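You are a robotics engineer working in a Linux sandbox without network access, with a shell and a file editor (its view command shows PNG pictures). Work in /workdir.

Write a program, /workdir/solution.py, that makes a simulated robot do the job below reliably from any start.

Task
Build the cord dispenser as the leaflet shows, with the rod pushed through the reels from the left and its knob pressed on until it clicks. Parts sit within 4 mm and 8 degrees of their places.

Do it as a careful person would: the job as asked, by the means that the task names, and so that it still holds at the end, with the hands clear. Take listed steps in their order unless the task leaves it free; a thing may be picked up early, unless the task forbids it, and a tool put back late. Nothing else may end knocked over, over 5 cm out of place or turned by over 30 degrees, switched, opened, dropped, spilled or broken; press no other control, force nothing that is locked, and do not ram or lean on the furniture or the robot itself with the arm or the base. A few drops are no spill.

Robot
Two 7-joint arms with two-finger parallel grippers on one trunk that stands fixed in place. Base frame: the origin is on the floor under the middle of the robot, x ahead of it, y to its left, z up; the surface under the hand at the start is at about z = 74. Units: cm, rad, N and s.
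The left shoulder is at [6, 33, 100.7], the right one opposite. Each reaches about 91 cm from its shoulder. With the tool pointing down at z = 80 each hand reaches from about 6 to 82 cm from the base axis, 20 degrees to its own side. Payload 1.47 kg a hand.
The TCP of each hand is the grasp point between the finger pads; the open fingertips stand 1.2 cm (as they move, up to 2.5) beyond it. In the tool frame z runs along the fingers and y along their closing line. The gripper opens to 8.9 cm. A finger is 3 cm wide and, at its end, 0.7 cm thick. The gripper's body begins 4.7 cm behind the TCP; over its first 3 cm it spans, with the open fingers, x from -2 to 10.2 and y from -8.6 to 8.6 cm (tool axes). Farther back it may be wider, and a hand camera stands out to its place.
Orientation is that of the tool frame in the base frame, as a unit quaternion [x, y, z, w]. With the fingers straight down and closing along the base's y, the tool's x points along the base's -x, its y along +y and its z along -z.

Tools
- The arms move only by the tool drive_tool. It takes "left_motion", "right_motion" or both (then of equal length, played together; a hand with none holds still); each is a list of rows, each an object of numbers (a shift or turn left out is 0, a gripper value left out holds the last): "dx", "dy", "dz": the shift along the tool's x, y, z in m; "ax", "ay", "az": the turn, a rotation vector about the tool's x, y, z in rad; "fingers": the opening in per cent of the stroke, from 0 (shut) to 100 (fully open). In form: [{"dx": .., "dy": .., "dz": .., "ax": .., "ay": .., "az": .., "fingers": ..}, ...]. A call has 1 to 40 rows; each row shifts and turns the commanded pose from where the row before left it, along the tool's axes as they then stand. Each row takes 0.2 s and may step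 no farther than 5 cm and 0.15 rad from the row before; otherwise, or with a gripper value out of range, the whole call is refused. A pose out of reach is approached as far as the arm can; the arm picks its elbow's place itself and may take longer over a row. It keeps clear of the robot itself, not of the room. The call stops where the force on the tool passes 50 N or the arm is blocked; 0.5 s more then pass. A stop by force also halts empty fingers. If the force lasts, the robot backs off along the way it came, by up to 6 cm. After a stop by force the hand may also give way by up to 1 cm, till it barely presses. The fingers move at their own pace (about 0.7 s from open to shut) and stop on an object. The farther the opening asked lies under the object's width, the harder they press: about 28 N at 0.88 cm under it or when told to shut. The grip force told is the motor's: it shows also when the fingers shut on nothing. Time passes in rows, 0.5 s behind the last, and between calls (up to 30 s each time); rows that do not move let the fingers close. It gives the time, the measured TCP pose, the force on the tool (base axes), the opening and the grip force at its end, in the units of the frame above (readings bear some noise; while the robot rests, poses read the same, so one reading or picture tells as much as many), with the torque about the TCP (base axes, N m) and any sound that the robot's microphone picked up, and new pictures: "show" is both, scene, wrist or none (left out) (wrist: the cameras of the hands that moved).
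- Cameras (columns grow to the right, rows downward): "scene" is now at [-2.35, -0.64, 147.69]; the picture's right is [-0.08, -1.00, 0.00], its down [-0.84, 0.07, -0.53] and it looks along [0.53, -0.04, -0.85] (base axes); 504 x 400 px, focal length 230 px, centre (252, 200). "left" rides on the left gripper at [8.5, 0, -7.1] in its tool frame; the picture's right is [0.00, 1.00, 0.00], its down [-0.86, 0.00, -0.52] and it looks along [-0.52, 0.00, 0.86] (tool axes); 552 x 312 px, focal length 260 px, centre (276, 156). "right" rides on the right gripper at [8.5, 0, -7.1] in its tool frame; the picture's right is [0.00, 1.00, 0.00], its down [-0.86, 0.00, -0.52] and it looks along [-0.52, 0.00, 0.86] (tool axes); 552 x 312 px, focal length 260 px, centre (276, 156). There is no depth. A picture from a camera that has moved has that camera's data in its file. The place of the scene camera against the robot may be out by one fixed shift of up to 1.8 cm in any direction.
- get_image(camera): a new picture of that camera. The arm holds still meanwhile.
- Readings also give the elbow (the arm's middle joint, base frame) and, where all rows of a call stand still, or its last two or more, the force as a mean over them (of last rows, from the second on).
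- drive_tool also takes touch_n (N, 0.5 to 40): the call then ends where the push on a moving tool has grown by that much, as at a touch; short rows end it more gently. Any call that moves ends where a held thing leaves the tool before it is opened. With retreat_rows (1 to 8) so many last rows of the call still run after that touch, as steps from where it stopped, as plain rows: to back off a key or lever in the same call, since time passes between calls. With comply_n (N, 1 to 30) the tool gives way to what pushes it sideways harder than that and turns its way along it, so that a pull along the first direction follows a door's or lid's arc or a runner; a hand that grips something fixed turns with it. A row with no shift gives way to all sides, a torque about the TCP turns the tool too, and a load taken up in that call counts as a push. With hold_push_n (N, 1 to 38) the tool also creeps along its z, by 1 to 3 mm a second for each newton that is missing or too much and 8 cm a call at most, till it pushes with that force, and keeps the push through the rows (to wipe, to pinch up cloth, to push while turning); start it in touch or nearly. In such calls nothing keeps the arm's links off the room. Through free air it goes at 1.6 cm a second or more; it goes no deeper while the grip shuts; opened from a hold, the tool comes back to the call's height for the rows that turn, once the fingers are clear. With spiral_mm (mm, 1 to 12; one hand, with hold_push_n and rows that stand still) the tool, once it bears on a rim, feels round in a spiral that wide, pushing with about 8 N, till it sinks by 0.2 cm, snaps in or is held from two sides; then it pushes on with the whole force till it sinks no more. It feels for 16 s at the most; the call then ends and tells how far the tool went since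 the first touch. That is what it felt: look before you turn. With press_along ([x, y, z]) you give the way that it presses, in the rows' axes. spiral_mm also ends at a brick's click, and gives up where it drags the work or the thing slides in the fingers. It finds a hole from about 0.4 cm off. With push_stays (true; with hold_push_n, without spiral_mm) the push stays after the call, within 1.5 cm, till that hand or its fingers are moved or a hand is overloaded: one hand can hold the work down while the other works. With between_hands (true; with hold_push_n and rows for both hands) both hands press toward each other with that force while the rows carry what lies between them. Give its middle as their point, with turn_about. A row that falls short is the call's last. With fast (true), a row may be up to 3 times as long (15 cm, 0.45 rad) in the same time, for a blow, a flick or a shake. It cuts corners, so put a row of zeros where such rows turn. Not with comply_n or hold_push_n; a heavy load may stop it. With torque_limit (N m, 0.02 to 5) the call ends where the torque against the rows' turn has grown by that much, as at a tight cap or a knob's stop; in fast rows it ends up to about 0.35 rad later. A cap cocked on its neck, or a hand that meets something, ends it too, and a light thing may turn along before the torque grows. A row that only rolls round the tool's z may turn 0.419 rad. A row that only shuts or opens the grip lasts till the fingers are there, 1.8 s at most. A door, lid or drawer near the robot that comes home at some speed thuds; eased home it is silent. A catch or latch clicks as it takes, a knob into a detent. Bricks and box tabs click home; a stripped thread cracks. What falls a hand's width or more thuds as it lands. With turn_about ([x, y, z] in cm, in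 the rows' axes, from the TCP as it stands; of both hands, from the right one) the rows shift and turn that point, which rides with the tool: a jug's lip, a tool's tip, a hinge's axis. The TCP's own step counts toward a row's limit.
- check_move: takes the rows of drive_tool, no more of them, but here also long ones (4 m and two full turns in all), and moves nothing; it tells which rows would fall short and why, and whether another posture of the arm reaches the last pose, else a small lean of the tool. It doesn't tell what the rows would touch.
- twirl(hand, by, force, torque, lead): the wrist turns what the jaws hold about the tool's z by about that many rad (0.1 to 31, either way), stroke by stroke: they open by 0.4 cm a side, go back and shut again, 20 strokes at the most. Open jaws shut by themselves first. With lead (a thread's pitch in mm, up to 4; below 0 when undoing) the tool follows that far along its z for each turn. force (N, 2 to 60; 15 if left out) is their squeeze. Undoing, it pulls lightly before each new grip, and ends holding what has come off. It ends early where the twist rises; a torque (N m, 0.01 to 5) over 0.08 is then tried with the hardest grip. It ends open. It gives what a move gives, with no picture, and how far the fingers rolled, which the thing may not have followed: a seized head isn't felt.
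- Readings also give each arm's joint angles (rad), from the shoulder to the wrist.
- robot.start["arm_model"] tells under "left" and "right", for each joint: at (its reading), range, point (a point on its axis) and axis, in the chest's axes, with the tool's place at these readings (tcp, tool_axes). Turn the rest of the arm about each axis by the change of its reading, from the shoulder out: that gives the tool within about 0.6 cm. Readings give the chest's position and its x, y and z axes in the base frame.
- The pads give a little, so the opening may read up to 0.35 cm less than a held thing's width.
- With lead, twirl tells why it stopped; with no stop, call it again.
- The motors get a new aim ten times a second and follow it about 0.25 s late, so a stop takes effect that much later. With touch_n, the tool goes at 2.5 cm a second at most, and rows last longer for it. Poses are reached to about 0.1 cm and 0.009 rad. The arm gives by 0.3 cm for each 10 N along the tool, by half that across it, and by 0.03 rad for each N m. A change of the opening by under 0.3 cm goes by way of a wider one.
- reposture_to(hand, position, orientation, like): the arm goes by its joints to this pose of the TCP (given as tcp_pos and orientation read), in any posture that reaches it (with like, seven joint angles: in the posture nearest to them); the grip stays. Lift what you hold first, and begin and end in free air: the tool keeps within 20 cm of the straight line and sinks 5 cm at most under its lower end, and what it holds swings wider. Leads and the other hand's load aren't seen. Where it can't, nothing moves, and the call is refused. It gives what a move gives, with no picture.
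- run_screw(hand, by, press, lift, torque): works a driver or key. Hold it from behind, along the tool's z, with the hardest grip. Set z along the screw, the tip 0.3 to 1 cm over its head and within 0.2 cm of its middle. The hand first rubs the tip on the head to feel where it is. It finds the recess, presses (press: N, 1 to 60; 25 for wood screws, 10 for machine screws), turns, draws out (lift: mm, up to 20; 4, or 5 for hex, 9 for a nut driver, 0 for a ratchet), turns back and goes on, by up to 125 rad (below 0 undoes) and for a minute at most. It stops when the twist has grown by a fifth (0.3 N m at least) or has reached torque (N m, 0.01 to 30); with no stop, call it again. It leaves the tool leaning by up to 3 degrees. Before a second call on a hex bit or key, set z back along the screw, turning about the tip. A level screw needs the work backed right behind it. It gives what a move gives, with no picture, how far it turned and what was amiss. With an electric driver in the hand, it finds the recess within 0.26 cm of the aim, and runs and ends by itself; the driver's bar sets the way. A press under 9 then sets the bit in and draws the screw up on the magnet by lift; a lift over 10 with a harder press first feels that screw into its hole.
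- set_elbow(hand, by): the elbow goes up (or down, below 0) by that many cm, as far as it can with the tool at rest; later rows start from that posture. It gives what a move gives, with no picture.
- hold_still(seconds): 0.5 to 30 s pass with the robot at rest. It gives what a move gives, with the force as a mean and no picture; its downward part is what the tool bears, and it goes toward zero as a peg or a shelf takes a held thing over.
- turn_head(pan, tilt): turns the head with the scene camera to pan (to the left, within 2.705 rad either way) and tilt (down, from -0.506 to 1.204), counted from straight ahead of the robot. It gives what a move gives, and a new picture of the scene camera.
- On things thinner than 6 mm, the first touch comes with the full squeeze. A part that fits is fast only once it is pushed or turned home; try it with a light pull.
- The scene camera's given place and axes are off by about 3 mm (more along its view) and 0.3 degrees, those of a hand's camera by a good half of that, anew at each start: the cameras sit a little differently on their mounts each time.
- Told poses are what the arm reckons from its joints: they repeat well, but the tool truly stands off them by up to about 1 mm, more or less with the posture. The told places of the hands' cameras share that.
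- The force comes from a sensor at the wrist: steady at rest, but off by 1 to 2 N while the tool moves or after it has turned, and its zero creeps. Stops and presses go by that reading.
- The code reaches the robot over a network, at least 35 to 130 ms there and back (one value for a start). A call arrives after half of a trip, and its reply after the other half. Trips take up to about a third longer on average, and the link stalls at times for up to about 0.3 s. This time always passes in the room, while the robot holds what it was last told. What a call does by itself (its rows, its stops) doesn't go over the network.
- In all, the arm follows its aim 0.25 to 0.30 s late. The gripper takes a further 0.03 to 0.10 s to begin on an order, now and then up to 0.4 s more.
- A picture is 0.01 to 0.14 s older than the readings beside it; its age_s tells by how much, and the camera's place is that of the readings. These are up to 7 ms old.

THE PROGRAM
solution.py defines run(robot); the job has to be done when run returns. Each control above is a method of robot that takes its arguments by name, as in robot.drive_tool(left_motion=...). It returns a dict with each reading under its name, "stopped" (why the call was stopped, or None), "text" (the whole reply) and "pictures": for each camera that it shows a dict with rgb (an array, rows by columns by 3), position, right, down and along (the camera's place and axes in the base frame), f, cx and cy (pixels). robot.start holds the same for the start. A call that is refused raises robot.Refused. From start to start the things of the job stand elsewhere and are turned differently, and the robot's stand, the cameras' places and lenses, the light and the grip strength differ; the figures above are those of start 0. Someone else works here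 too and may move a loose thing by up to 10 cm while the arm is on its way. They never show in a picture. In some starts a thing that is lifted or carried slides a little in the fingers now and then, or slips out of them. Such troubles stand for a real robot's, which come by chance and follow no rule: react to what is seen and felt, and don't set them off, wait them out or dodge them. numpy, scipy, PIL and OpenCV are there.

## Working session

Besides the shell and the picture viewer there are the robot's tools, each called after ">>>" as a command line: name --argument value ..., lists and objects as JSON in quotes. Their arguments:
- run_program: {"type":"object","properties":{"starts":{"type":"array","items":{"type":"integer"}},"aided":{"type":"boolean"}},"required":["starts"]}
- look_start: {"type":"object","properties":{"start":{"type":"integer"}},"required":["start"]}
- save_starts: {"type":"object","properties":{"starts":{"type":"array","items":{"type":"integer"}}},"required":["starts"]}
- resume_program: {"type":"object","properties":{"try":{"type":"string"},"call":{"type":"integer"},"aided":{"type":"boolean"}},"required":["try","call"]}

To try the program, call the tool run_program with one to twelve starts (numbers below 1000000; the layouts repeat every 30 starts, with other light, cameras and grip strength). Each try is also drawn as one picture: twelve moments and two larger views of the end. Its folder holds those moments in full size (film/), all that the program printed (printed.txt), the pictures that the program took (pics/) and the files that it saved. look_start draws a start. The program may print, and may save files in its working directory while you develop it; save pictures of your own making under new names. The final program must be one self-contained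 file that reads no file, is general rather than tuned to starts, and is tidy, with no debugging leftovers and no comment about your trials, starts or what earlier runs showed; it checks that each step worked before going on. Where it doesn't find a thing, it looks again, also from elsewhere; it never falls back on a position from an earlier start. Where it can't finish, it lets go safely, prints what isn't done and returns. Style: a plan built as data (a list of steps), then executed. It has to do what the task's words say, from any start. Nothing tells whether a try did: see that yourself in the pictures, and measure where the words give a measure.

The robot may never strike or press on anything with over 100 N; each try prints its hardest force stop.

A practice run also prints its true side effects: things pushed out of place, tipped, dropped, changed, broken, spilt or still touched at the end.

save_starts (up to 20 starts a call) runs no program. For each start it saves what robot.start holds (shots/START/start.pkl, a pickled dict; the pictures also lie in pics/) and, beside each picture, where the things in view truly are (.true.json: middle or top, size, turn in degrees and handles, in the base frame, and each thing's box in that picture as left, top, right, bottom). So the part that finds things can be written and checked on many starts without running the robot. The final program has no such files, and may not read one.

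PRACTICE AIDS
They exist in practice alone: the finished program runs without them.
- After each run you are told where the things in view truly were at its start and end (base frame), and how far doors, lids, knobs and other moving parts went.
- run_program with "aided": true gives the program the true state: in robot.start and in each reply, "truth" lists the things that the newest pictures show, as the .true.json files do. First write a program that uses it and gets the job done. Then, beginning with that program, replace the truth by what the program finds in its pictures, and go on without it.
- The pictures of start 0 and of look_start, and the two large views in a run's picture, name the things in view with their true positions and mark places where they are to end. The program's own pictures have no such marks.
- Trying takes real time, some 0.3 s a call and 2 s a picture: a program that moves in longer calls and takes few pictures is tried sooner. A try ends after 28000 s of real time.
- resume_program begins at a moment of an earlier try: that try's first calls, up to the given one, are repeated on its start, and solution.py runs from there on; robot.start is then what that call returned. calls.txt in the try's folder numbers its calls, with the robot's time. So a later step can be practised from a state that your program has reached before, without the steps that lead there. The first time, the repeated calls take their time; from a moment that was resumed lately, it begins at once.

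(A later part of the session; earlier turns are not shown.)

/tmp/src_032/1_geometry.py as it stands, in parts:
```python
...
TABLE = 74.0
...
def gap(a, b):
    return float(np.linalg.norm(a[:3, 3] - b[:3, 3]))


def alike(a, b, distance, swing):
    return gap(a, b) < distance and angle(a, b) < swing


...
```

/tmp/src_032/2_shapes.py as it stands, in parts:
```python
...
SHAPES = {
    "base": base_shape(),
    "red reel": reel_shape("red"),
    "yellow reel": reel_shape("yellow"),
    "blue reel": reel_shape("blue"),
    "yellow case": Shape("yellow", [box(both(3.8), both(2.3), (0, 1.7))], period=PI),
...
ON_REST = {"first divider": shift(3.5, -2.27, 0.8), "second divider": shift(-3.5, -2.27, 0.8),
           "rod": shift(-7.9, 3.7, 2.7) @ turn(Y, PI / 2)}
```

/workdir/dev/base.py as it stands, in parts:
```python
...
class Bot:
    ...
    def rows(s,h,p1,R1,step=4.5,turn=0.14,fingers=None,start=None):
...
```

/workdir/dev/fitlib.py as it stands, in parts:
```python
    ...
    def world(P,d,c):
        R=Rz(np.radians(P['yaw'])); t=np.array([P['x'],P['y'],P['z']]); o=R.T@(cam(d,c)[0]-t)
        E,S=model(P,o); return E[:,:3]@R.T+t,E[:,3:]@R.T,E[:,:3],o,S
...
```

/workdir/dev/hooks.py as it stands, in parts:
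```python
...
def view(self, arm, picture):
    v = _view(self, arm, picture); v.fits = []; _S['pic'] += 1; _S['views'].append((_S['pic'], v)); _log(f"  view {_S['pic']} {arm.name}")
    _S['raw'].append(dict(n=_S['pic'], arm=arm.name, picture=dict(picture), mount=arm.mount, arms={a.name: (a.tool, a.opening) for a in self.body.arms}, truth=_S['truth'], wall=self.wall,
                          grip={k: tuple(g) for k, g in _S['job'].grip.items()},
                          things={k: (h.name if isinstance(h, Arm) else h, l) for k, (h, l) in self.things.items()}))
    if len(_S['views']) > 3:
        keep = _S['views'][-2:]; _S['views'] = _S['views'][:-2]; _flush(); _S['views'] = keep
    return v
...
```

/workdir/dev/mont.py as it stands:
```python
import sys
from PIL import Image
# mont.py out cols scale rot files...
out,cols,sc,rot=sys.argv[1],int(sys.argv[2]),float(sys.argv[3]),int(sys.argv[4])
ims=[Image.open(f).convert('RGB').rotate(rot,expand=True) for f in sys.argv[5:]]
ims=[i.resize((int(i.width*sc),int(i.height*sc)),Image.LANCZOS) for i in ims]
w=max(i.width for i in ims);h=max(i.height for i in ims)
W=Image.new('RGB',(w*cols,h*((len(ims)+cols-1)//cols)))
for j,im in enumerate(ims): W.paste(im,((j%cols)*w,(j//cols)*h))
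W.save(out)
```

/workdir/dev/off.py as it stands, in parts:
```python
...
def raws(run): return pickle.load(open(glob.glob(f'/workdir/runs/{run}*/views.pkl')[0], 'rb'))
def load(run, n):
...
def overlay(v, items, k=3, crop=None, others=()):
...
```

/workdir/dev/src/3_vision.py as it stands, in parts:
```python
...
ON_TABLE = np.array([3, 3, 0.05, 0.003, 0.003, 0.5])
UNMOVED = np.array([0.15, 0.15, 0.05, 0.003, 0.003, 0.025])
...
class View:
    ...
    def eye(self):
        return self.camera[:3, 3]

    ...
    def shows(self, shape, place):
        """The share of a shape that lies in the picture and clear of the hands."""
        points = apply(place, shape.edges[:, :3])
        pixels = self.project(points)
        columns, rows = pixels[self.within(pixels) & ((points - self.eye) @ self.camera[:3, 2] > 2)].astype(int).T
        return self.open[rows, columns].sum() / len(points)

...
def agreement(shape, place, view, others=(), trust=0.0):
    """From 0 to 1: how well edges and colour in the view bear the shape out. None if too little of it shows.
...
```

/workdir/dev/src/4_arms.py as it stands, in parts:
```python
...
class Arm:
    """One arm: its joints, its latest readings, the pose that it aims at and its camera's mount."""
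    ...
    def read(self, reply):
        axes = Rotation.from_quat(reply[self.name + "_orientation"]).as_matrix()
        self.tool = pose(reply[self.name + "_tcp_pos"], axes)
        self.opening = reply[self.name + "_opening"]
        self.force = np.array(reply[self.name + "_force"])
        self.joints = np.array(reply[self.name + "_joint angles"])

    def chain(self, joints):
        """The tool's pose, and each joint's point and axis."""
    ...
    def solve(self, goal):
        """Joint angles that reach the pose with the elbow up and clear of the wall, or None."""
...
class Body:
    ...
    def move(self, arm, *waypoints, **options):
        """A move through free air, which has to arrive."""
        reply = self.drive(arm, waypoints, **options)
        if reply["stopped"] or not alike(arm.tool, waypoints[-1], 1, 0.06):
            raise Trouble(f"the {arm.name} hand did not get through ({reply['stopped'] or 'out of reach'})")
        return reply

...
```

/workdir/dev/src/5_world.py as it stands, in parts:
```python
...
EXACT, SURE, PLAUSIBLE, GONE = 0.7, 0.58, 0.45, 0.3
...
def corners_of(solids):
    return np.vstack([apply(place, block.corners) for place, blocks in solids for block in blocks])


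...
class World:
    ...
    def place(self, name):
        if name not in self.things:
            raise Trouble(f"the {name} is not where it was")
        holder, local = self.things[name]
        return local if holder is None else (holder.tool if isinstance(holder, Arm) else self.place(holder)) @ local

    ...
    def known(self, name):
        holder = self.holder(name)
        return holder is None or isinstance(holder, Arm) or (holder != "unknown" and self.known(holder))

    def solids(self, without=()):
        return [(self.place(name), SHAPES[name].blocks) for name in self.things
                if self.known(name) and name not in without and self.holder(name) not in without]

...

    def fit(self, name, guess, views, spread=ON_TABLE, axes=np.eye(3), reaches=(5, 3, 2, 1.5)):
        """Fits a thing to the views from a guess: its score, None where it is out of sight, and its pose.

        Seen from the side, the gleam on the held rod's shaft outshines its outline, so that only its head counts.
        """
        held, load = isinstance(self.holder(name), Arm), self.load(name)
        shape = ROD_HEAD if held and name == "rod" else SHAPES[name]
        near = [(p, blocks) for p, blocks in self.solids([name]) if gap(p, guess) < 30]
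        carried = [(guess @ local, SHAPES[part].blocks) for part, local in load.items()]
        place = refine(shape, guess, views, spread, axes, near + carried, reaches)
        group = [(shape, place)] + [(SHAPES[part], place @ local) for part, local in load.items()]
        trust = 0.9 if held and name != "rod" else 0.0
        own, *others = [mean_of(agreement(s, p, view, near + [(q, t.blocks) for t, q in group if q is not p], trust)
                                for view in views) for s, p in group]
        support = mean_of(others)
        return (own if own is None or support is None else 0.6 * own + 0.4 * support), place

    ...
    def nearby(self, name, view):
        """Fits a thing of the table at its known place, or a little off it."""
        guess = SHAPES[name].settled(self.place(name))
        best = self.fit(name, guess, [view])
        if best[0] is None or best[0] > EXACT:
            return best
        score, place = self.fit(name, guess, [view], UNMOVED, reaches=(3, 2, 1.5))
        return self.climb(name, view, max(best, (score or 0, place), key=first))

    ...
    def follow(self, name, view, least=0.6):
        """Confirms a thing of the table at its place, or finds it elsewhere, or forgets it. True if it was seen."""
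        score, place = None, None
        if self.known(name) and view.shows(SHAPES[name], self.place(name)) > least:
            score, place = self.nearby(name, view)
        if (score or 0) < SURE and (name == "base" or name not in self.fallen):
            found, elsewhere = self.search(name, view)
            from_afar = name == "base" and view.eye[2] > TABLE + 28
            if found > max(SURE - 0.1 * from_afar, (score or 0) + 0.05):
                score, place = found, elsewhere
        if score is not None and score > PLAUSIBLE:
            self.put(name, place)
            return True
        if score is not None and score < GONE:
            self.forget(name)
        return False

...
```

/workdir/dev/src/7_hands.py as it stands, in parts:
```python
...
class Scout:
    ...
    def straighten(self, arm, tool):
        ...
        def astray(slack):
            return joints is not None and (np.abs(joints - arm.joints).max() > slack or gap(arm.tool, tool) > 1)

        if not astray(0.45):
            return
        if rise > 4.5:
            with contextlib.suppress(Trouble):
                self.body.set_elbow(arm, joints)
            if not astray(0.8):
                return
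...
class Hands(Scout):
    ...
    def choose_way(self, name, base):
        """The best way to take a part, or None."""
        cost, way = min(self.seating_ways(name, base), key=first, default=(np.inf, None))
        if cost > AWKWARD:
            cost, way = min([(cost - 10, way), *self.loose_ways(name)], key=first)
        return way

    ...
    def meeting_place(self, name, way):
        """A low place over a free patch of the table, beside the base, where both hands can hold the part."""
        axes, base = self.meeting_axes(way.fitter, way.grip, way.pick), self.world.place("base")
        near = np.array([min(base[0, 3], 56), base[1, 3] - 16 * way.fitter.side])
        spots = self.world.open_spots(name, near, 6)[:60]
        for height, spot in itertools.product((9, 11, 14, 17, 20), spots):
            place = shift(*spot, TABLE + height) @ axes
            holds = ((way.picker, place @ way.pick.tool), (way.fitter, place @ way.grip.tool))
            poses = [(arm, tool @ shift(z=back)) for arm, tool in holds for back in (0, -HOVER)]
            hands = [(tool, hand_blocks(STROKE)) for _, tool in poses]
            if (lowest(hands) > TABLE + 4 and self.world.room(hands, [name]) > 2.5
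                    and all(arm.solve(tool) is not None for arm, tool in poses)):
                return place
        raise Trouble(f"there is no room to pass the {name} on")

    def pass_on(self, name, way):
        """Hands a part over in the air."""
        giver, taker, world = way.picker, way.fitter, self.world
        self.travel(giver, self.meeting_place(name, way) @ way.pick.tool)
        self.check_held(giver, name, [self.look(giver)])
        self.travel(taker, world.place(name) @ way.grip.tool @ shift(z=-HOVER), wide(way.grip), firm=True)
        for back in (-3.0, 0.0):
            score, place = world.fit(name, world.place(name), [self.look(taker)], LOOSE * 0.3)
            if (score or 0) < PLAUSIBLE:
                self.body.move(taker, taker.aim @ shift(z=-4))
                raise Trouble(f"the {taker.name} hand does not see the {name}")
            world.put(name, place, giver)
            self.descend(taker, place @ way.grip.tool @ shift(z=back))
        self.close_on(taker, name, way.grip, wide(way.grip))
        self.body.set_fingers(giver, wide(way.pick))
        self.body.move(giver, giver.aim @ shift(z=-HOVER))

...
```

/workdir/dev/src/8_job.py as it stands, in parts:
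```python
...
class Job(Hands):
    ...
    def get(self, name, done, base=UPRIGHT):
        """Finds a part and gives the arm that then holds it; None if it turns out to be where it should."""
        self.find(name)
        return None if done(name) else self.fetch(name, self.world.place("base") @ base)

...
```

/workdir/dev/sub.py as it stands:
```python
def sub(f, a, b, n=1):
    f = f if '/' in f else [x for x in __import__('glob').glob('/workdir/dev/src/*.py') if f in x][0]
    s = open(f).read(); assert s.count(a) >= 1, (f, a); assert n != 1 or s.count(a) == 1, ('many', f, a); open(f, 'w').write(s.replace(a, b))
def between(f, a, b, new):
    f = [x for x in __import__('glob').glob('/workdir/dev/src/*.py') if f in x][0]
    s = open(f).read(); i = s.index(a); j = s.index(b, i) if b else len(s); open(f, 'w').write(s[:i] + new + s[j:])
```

```bash
cd /workdir; python dev/mont.py /tmp/m.png 2 1.0 0 runs/035_start72/ov_033.jpg runs/035_start72/ov_081.jpg runs/035_start72/ov_092.jpg runs/035_start72/ov_004.jpg; python -c "
from PIL import Image; print(Image.open('/tmp/m.png').size)"; sed -n 1,40p runs/035_start72/dev.log | cut -c1-150; sed -n 312,333p runs/035_start72/dev.log | cut -c1-150
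```

```text
(2208, 1248)
=== step 0 table looked over (after call 0)
  view 1 left
  view 2 right
    search blue reel 0.71 at [ 39.03 -13.76  75.51] err[0.03 0.04 0.01]
    search knob 0.53 at [74.35  4.66 74.  ] err[32.05 31.66  0.  ]
    search yellow reel 0.82 at [ 50.51 -22.01  75.51] err[0.01 0.09 0.01]
    search yellow case 0.91 at [ 39.91 -42.45  73.99] err[-0.09  0.05  0.04]
    search green case 0.63 at [ 51.89 -49.38  73.99] err[-0.11  0.12  0.04]
    search comb 0.43 at [90.18 22.47 74.  ] err[63.18 38.47  0.  ]
    search knob 0.77 at [ 42.29 -26.92  74.  ] err[-0.01  0.08 -0.  ]
#1 t6.2 drive l n7 {} p[ 47.7   16.99 100.99] F[0.2 0.3 0.5] o8.9 g0.1 q3=-0.64 q7=-3.02   
#2 t7.8 repos l n0 {} p[ 47.58  16.97 101.  ] F[0.4 0.1 0.4] o8.9 g0.0 q3=0.03 q7=-2.85   
#3 t8.9 drive l n2 {} p[ 47.6   17.   101.01] F[0.2 0.4 0.2] o8.9 g0.0 q3=0.02 q7=-2.85   
  view 3 left
#5 t11.5 drive r n8 {} p[ 47.59 -21.04 100.97] F[ 0.3 -2.8  0.8] o8.9 g0.0 q3=-1.79 q7=-2.47   
#6 t14.8 repos r n0 {} p[ 47.61 -20.97 100.97] F[ 0.  -2.9  1. ] o8.9 g0.0 q3=0.00 q7=-2.92   
#7 t15.8 drive r n2 {} p[ 47.62 -21.01 101.01] F[ 0.1 -2.6  0.9] o8.9 g0.1 q3=0.00 q7=-2.92   
  view 4 right
    search base 0.80 at [37.57  1.69 73.98] err[-0.03 -0.01  0.05]
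    search comb 0.76 at [ 26.99 -15.85  73.97] err[-0.01  0.15 -0.03]
    search rest 0.63 at [37.84 20.35 73.98] err[-0.06  0.15 -1.02]
    fit base 0.83 moved [0.1  0.31 0.04] err[0.07 0.3  0.09]
    search red reel 0.81 at [ 35.29 -28.63  75.51] err[0.09 0.17 0.01]
=== step 1 base standing with its pins toward the robot (after call 8)
> recover
> fetch base
> choose_way base
  way left->left z[-0.  0. -1.] w7.4 o8.9 cpu 0.0
> pick base
#9 t23.0 drive l n17 {} p[36.5   1.9  85.69] F[ 0.   0.  -0.1] o8.9 g0.1 q3=0.16 q7=-0.71   
#10 t24.0 drive l n2 {} p[36.53  1.93 85.7 ] F[-0.1 -0.1  0. ] o8.9 g0.0 q3=0.16 q7=-0.72   
  view 5 left
    fit base 0.04 moved [-0.03 -0.03 -0.02] err[-7.26  2.27  0.07]
    search base 0.73 at [44.8  -0.25 73.97] err[-0.1   0.05  0.04]
    fit rest 0.43 moved [-0.1  -0.04 -0.02] err[-0.16  0.11 -1.04]
> choose_way base
  way right->right z[-0. -0. -1.] w7.4 o8.9 cpu 0.0
> pick base
#12 t32.3 drive l n28 {} p[55.99 20.99 98.09] F[-0.1  0.  -0.1] o8.9 g0.1 q3=-0.14 q7=1.79   
#13 t33.3 drive l n2 {} p[55.96 20.99 98.08] F[-0.2 -0.2  0. ] o8.9 g0.1 q3=-0.13 q7=1.79   
#169 t292.9 drive r n34 {} p[ 46.64 -24.03 101.05] F[-3.7 -0.7  2.2] o8.9 g0.0 q3=0.38 q7=0.13   
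#170 t293.9 drive r n2 {} p[ 46.6  -24.01 100.98] F[-3.7 -1.1  2.3] o8.9 g0.0 q3=0.38 q7=0.13   
  view 51 right
    fit base 0.67 moved [0.18 0.36 0.06] err[0.11 0.26 0.11]
#172 t302.2 drive r n31 {} p[ 53.79 -11.96 101.  ] F[ 0.3 -2.5  1.3] o8.9 g0.2 q3=0.25 q7=-2.71   
#173 t303.2 drive r n2 {} p[ 53.79 -11.97 100.99] F[ 0.1 -2.3  0.8] o8.9 g0.0 q3=0.25 q7=-2.71   
  view 52 right
    fit base 0.64 moved [ 0.04 -0.09 -0.02] err[0.14 0.17 0.08]
    fit rest 0.21 moved [0.09 0.34 0.07] err[ 0.05  0.34 -1.01]
> hunt yellow reel
    locate yellow reel 0.88 at [ 49.9  -17.93  75.66] up [-0.   -0.01  1.  ] err[0.1  0.17 0.16] cpu 2.6
#175 t312.4 drive r n21 {} p[ 51.5  -23.81  87.33] F[-3.2 -3.6  3.7] o8.9 g0.2 q3=-0.01 q7=-1.32   
#176 t313.4 drive r n2 {} p[ 51.51 -23.78  87.13] F[-3.3 -3.7  3.6] o8.9 g0.1 q3=-0.01 q7=-1.32   
  view 53 right
    fit base 0.67 moved [0.   0.01 0.01] err[0.15 0.17 0.09]
#178 t318.3 drive r n16 {} p[ 47.81 -16.79  88.54] F[-1.1 -0.3  1.6] o8.9 g0.0 q3=0.17 q7=-2.13   
#179 t319.4 drive r n2 {} p[ 47.82 -16.81  88.55] F[-1.2 -0.6  1.6] o8.9 g0.0 q3=0.17 q7=-2.13   
  view 54 right
    locate yellow reel 0.84 at [ 49.95 -18.05  75.55] up [0.   0.01 1.  ] err[0.15 0.05 0.05] cpu 2.6
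> fetch yellow reel
> choose_way yellow reel
  way right->left z[ 0.    0.01 -1.  ] w5.6 o7.8 cpu 1.0
```

View /tmp/m.png

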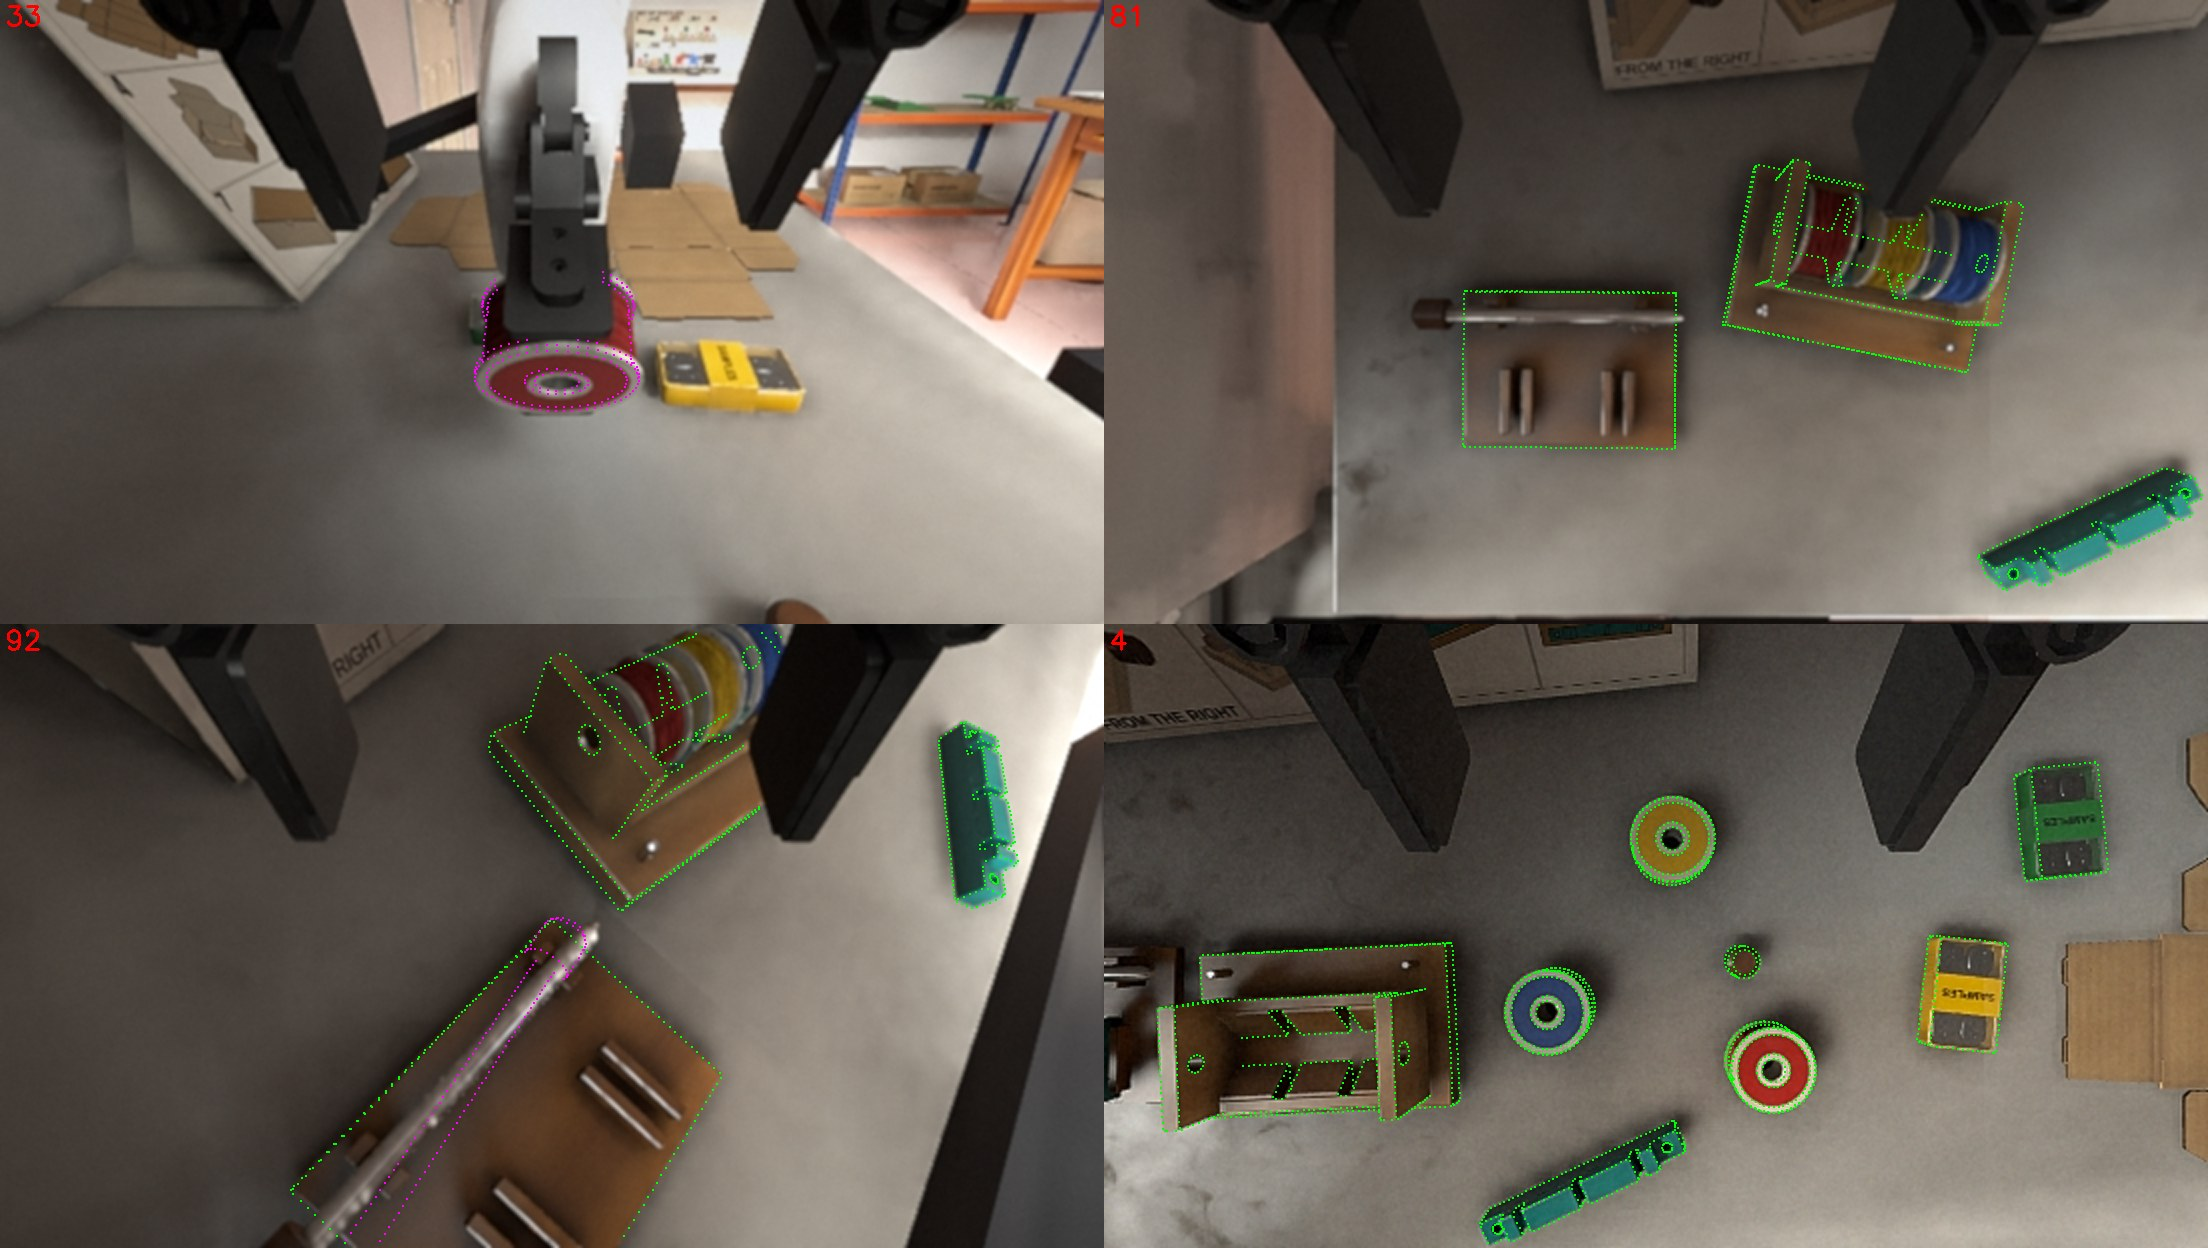

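```bash
cd /workdir; export OMP_NUM_THREADS=1 OPENBLAS_NUM_THREADS=1; cat > /tmp/t.py <<'E'
exec(open('dev/off.py').read())
run='035_start72'
job,v,arm=load(run,5); rest=job.world.place('rest')
ims=[]
for n in (5,52,81,85,91,92,93,100,101):
    job,v,arm=load(run,n); w=job.world
    w.things['rest']=(None,rest)
    if 'rod' not in w.things: w.things['rod']=('rest',ON_REST['rod'])
    s,p=w.fit('rest',rest,[v])
    out=[]
    for nm in ['rest']+list(w.load('rest')):
        pp=p if nm=='rest' else p@w.things[nm][1]
        oth=[(q,b) for q,b in w.solids() if gap(q,pp)>0.6]
        a=agreement(SHAPES[nm],pp,v,oth); e=agreement(SHAPES[nm],pp,v,oth,1.0)
        out.append((nm,a and round(a,2),e and round(e,2)))
    print(n,arm.name,'shows %.2f'%v.shows(SHAPES['rest'],p),'level %.0f'%v.level,s,out)
    ims.append(overlay(v,[('rest',p)],1.3))
cv2.imwrite('/tmp/m.png',np.vstack([np.hstack(ims[i:i+3]) for i in (0,3,6)]))
E
python /tmp/t.py
```

```text
5 left shows 0.87 level 118 0.35264244616831375 [('rest', 0.19, 0.5), ('first divider', 0.6, 0.6), ('second divider', None, None), ('rod', None, None)]
52 right shows 0.79 level 94 0.20949919586617674 [('rest', 0.21, 0.73), ('rod', None, None)]
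81 left shows 1.00 level 93 0.505066794698756 [('rest', 0.59, 0.76), ('rod', 0.38, 0.45)]
85 left shows 0.83 level 115 0.5648974660180367 [('rest', 0.79, 0.79), ('rod', 0.23, 0.37)]
91 left shows 1.00 level 91 0.5480036607065558 [('rest', 0.71, 0.72), ('rod', 0.31, 0.49)]
92 left shows 0.72 level 70 0.7167192323221171 [('rest', 0.86, 0.86), ('rod', 0.49, 0.49)]
93 left shows 0.98 level 91 0.18849319994483923 [('rest', 0.24, 0.66), ('rod', 0.11, 0.36)]
100 left shows 0.98 level 116 0.6698153154820109 [('rest', 0.78, 0.78), ('rod', 0.51, 0.51)]
101 left shows 1.00 level 97 0.5359896914470762 [('rest', 0.68, 0.68), ('rod', 0.31, 0.51)]
```

View /tmp/m.png

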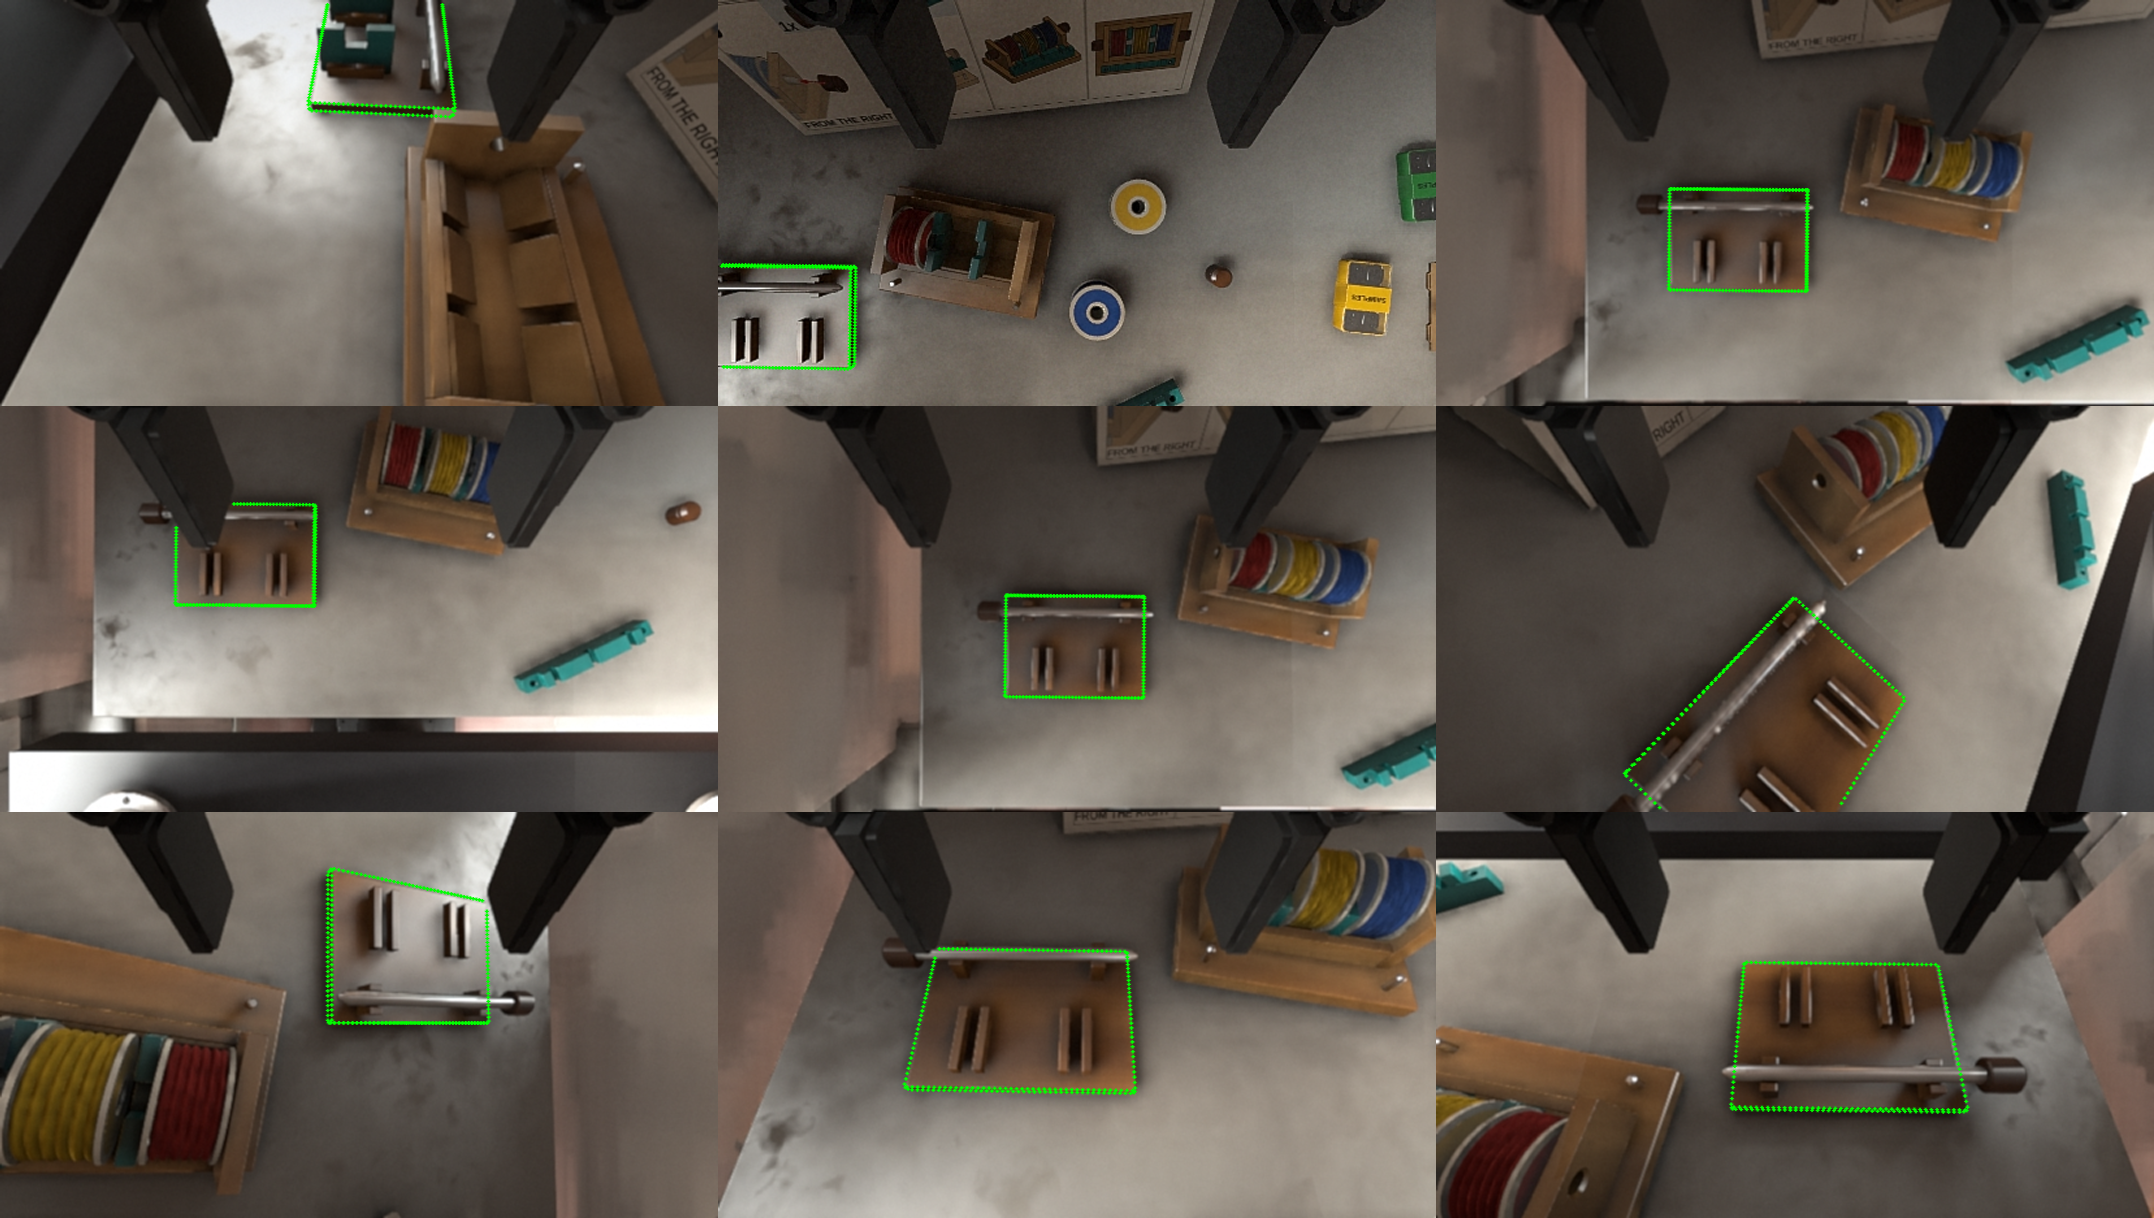

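```bash
cd /workdir; export OMP_NUM_THREADS=1 OPENBLAS_NUM_THREADS=1; cat > /tmp/t.py <<'E'
exec(open('dev/off.py').read())
start=pickle.load(open('/workdir/shots/0/start.pkl','rb'))
Q=[];rows=[]
for d in sorted(glob.glob('runs/03[1245]*')):
    try: calls=pickle.load(open(d+'/calls.pkl','rb'))
    except Exception: continue
    for c in calls:
        for s in ('left','right'):
            q=c[2][s+'_joint angles']; Q.append(q[3])
            if q[3]>2.7 and (c[1].get(s+'_motion') or c[1].get('hand')==s): rows.append((d,s,c[2]))
Q=np.array(Q); print(np.histogram(Q,[0,2.4,2.5,2.6,2.7,2.75,2.79,2.81,2.85,2.9,3.2]))
arms={s:Arm(s,start) for s in ('left','right')}
last=None
for d,s,r in rows:
    a=arms[s]; a.read(r)
    if last is not None and last[0]==d and gap(last[1],a.tool)<3: continue
    last=(d,a.tool)
    a.limits[3,1]=3.159; j=a.solve(a.tool); a.limits[3,1]=2.9; k=a.solve(a.tool)
    print(d[5:],s,a.tool[:3,3],a.tool[:3,2],'q3 %.2f q4 %.2f'%tuple(a.joints[2:4]),'elb',np.array(r[s+'_elbow'])[:2],None if j is None else j[2:4],None if k is None else k[2:4])
E
python /tmp/t.py | cut -c1-200 | head -70
```

```text
(array([17445,  1539,  1599,   705,   229,    96,    26,   110,    68,    53]), array([0.  , 2.4 , 2.5 , 2.6 , 2.7 , 2.75, 2.79, 2.81, 2.85, 2.9 , 3.2 ]))
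```

```bash
cd /workdir; export OMP_NUM_THREADS=1 OPENBLAS_NUM_THREADS=1; cat > /tmp/t.py <<'E'
exec(open('dev/off.py').read())
start=pickle.load(open('/workdir/shots/0/start.pkl','rb'))
calls=pickle.load(open('runs/035_start74/calls.pkl','rb'))
a=Arm('left',start)
print(calls[76][1]); print(calls[76][2].get('text','')[:600])
for i in (76,84):
    a.read(calls[i][2]); j=a.solve(a.tool); print(a.joints,j, a.chain(j)[1][3] if j is not None else None, a.chain(a.joints)[1][3],calls[i][2]['left_elbow'])
# all repostures: asked vs got
n=0
for d in sorted(glob.glob('runs/03[1245]*')):
    try: calls=pickle.load(open(d+'/calls.pkl','rb'))
    except Exception: continue
    for c in calls:
        if c[0]=='reposture_to':
            n+=1
            kw=c[1]; got=np.array(c[2][kw['hand']+'_joint angles']) if isinstance(kw,dict) and 'hand' in kw else None
            if got is not None and np.abs(got-kw['like']).max()>0.3: print(d,kw['hand'],np.array(kw['position']),np.array(kw['like']),got)
print(n)
E
python /tmp/t.py | cut -c1-220 | head -50
```

```text
{}
time_s: 233.3
left_tcp_pos: [29.73, -5.02, 85.72]
left_orientation: [0.866, 0.001, 0.0, 0.5]
left_force: [-0.6, 0.3, -0.8]
left_ft_torque: [-0.1, -0.04, 0.08]
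left_opening: 3.72
left_grasp_force: 27.6
left_joint angles: [1.597, -0.016, -0.81, 2.649, 2.023, 0.737, -1.052]
left_elbow: [9.7, 29.7, 130.09]
right_tcp_pos: [38.96, -9.96, 91.52]
right_orientation: [-0.599, 0.775, 0.121, 0.161]
right_force: [-0.1, -0.3, -0.6]
right_ft_torque: [0.12, -0.04, -0.01]
right_opening: 8.88
right_grasp_force: 0.0
right_joint angles: [0.19, -0.337, 0.318, 2.611, 0.66, 0.667, 1.843]
right_elbow: [0.78, -32.3, 1
[ 1.6  -0.02 -0.81  2.65  2.02  0.74 -1.05] [ 0.79 -0.01 -0.01  2.65  2.02  0.75 -1.05] [  9.45  29.52 130.05] [  9.69  29.75 130.05] [9.7, 29.7, 130.09]
[ 1.45 -0.4  -0.8   2.8   1.68  0.52 -0.91] [ 0.63 -0.28 -0.01  2.81  1.74  0.79 -0.86] [  3.6   34.78 130.31] [  8.78  41.37 129.12] [8.81, 41.4, 129.13]
262
```

```bash
cd /workdir; export OMP_NUM_THREADS=1 OPENBLAS_NUM_THREADS=1; cp -r dev/src /tmp/src_035; cat > /tmp/p.py <<'E'
exec(open('dev/sub.py').read())
sub('5_world','''    def fit(self, name, guess, views, spread=ON_TABLE, axes=np.eye(3), reaches=(5, 3, 2, 1.5)):''',
'''    def fit(self, name, guess, views, spread=ON_TABLE, axes=np.eye(3), reaches=(5, 3, 2, 1.5), trust=0.0):''')
sub('5_world','''        trust = 0.9 if held and name != "rod" else 0.0''','''        trust = 0.9 if held and name != "rod" else trust''')
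sub('5_world','''        """Fits a thing of the table at its known place, or a little off it."""''',
'''        """Fits a thing of the table at its known place, where glare may take its colour, or a little off it."""''')
sub('5_world','''self.fit(name, guess, [view], UNMOVED, reaches=(3, 2, 1.5))''','''self.fit(name, guess, [view], UNMOVED, reaches=(3, 2, 1.5), trust=0.7)''')
sub('5_world','''            from_afar = name == "base" and view.eye[2] > TABLE + 28
            if found > max(SURE - 0.1 * from_afar, (score or 0) + 0.05):''',
'''            from_afar = name == "base" and view.eye[2] > TABLE + 28
            as_before = found > 0 and name in self.last_seen and alike(elsewhere, self.last_seen[name], 0.8, 0.1)
            if found > max(SURE - 0.1 * (from_afar or as_before), (score or 0) + 0.05):''')
sub('7_hands','''            if (score or 0) < PLAUSIBLE:
                self.body.move(taker''','''            if (score or 0) < GONE:
                self.body.move(taker''')
sub('7_hands','''                    and all(arm.solve(tool) is not None for arm, tool in poses)):
                return place''','''                    and all(arm.at_ease(tool) for arm, tool in poses)):
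                return place''')
sub('4_arms','''                return joints
        return None
''','''                return joints
        return None

    def at_ease(self, goal):
        """Whether the arm reaches the pose without folding so far that its elbow has to swing back."""
        joints = self.solve(goal)
        return joints is not None and joints[3] < 2.6
''')
E
python /tmp/p.py; grep -n "def fit\|\.fit\b\|World.fit" dev/hooks.py; cat > /tmp/t.py <<'E'
exec(open('dev/off.py').read())
import re
for d in sorted(glob.glob('runs/03[45]*')):
    L=open(d+'/dev.log').read().split('\n'); n=0; ev=[]
    for l in L:
        m=re.match(r'  view (\d+)',l)
        if m: n=int(m[1])
        m=re.match(r'> choose_way (.*)',l)
        if m: name=m[1]
        m=re.match(r'  way (\w+)->(\w+)',l)
        if m and m[1]!=m[2] and m[2]!='None' and (m[1]=='left' or name=='red reel'): ev.append((n+1,name))
    for n,name in ev:
        job,v,arm=load(d[5:],n); w=job.world
        if not w.known(name) or not w.known('base'): continue
        w.front=min(corners_of(w.solids(['leaflet']))[:,0].min(),40)
        way=job.choose_way(name,w.place('base'))
        if way is None or way.fitter is None or way.fitter is way.picker: continue
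        out=[]
        for lim in (9,2.6):
            Arm.at_ease=lambda s,g,lim=lim:(lambda j:j is not None and j[3]<lim)(s.solve(g))
            t=time.time()
            try: out.append(job.meeting_place(name,way)[:3,3])
            except Trouble: out.append(None)
        print(d[5:],name,way.picker.name,*out,'%.1f'%(time.time()-t))
    raws.cache_clear()
E
python /tmp/t.py
```

```text
31:_fit = World.fit
32:def fit(self, name, guess, views, *a, **k):
40:World.fit = fit
034_start29 red reel right [ 49.48 -27.    83.  ] [ 49.48 -27.    83.  ] 0.0
034_start37 red reel right [ 48.94 -27.    83.  ] [ 48.94 -27.    83.  ] 0.0
034_start39 red reel right [ 55.31 -12.    83.  ] [ 55.31 -12.    83.  ] 0.0
034_start43 red reel right [ 51.72 -21.    83.  ] [ 51.72 -21.    83.  ] 0.0
034_start43 comb left [46.05 -9.   83.  ] [46.05 -9.   83.  ] 0.6
034_start65 red reel right [ 36.43 -21.    83.  ] [ 39.43 -21.    83.  ] 0.0
034_start65 yellow reel left [48.37  0.   83.  ] [48.37  0.   83.  ] 0.1
034_start66 red reel right [ 44.58 -12.    83.  ] [ 44.58 -12.    83.  ] 0.0
034_start67 red reel right [ 55.01 -27.    83.  ] [ 55.01 -27.    83.  ] 0.0
034_start68 red reel right [ 46. -21.  83.] [ 46. -21.  83.] 0.1
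034_start69 red reel right [ 55.1 -15.   83. ] [ 55.1 -15.   83. ] 0.0
034_start70 red reel right [ 38.64 -21.    83.  ] [ 38.64 -21.    83.  ] 0.0
034_start71 red reel right [ 56.18 -27.    83.  ] [ 56.18 -27.    83.  ] 0.0
035_start72 red reel right [ 50.13 -33.    83.  ] [ 50.13 -33.    83.  ] 0.0
035_start73 red reel right [ 51.7 -12.   83. ] [ 51.7 -12.   83. ] 0.0
035_start74 second divider left [29.71 -6.   83.  ] [ 50.71 -12.    83.  ] 0.3
035_start74 red reel left [53.71  0.   83.  ] [53.71  0.   83.  ] 0.2
035_start76 red reel right [ 41.76 -12.    83.  ] [ 41.76 -12.    83.  ] 0.0
035_start77 red reel right [ 48.49 -12.    83.  ] [ 48.49 -12.    83.  ] 0.0
035_start78 red reel right [61.64 -9.   83.  ] [61.64 -9.   83.  ] 0.0
035_start79 red reel right [ 38.09 -30.    83.  ] [ 38.09 -30.    83.  ] 0.0
035_start80 red reel right [ 52.85 -21.    83.  ] [ 52.85 -21.    83.  ] 0.0
035_start81 red reel right [ 46. -12.  83.] [ 46. -12.  83.] 0.0
035_start82 red reel right [ 47.01 -12.    83.  ] [ 47.01 -12.    83.  ] 0.0
035_start83 red reel right [ 44.16 -21.    83.  ] [ 44.16 -21.    83.  ] 0.0
035_start84 red reel right [50.66 -6.   83.  ] [50.66 -6.   83.  ] 0.0
```

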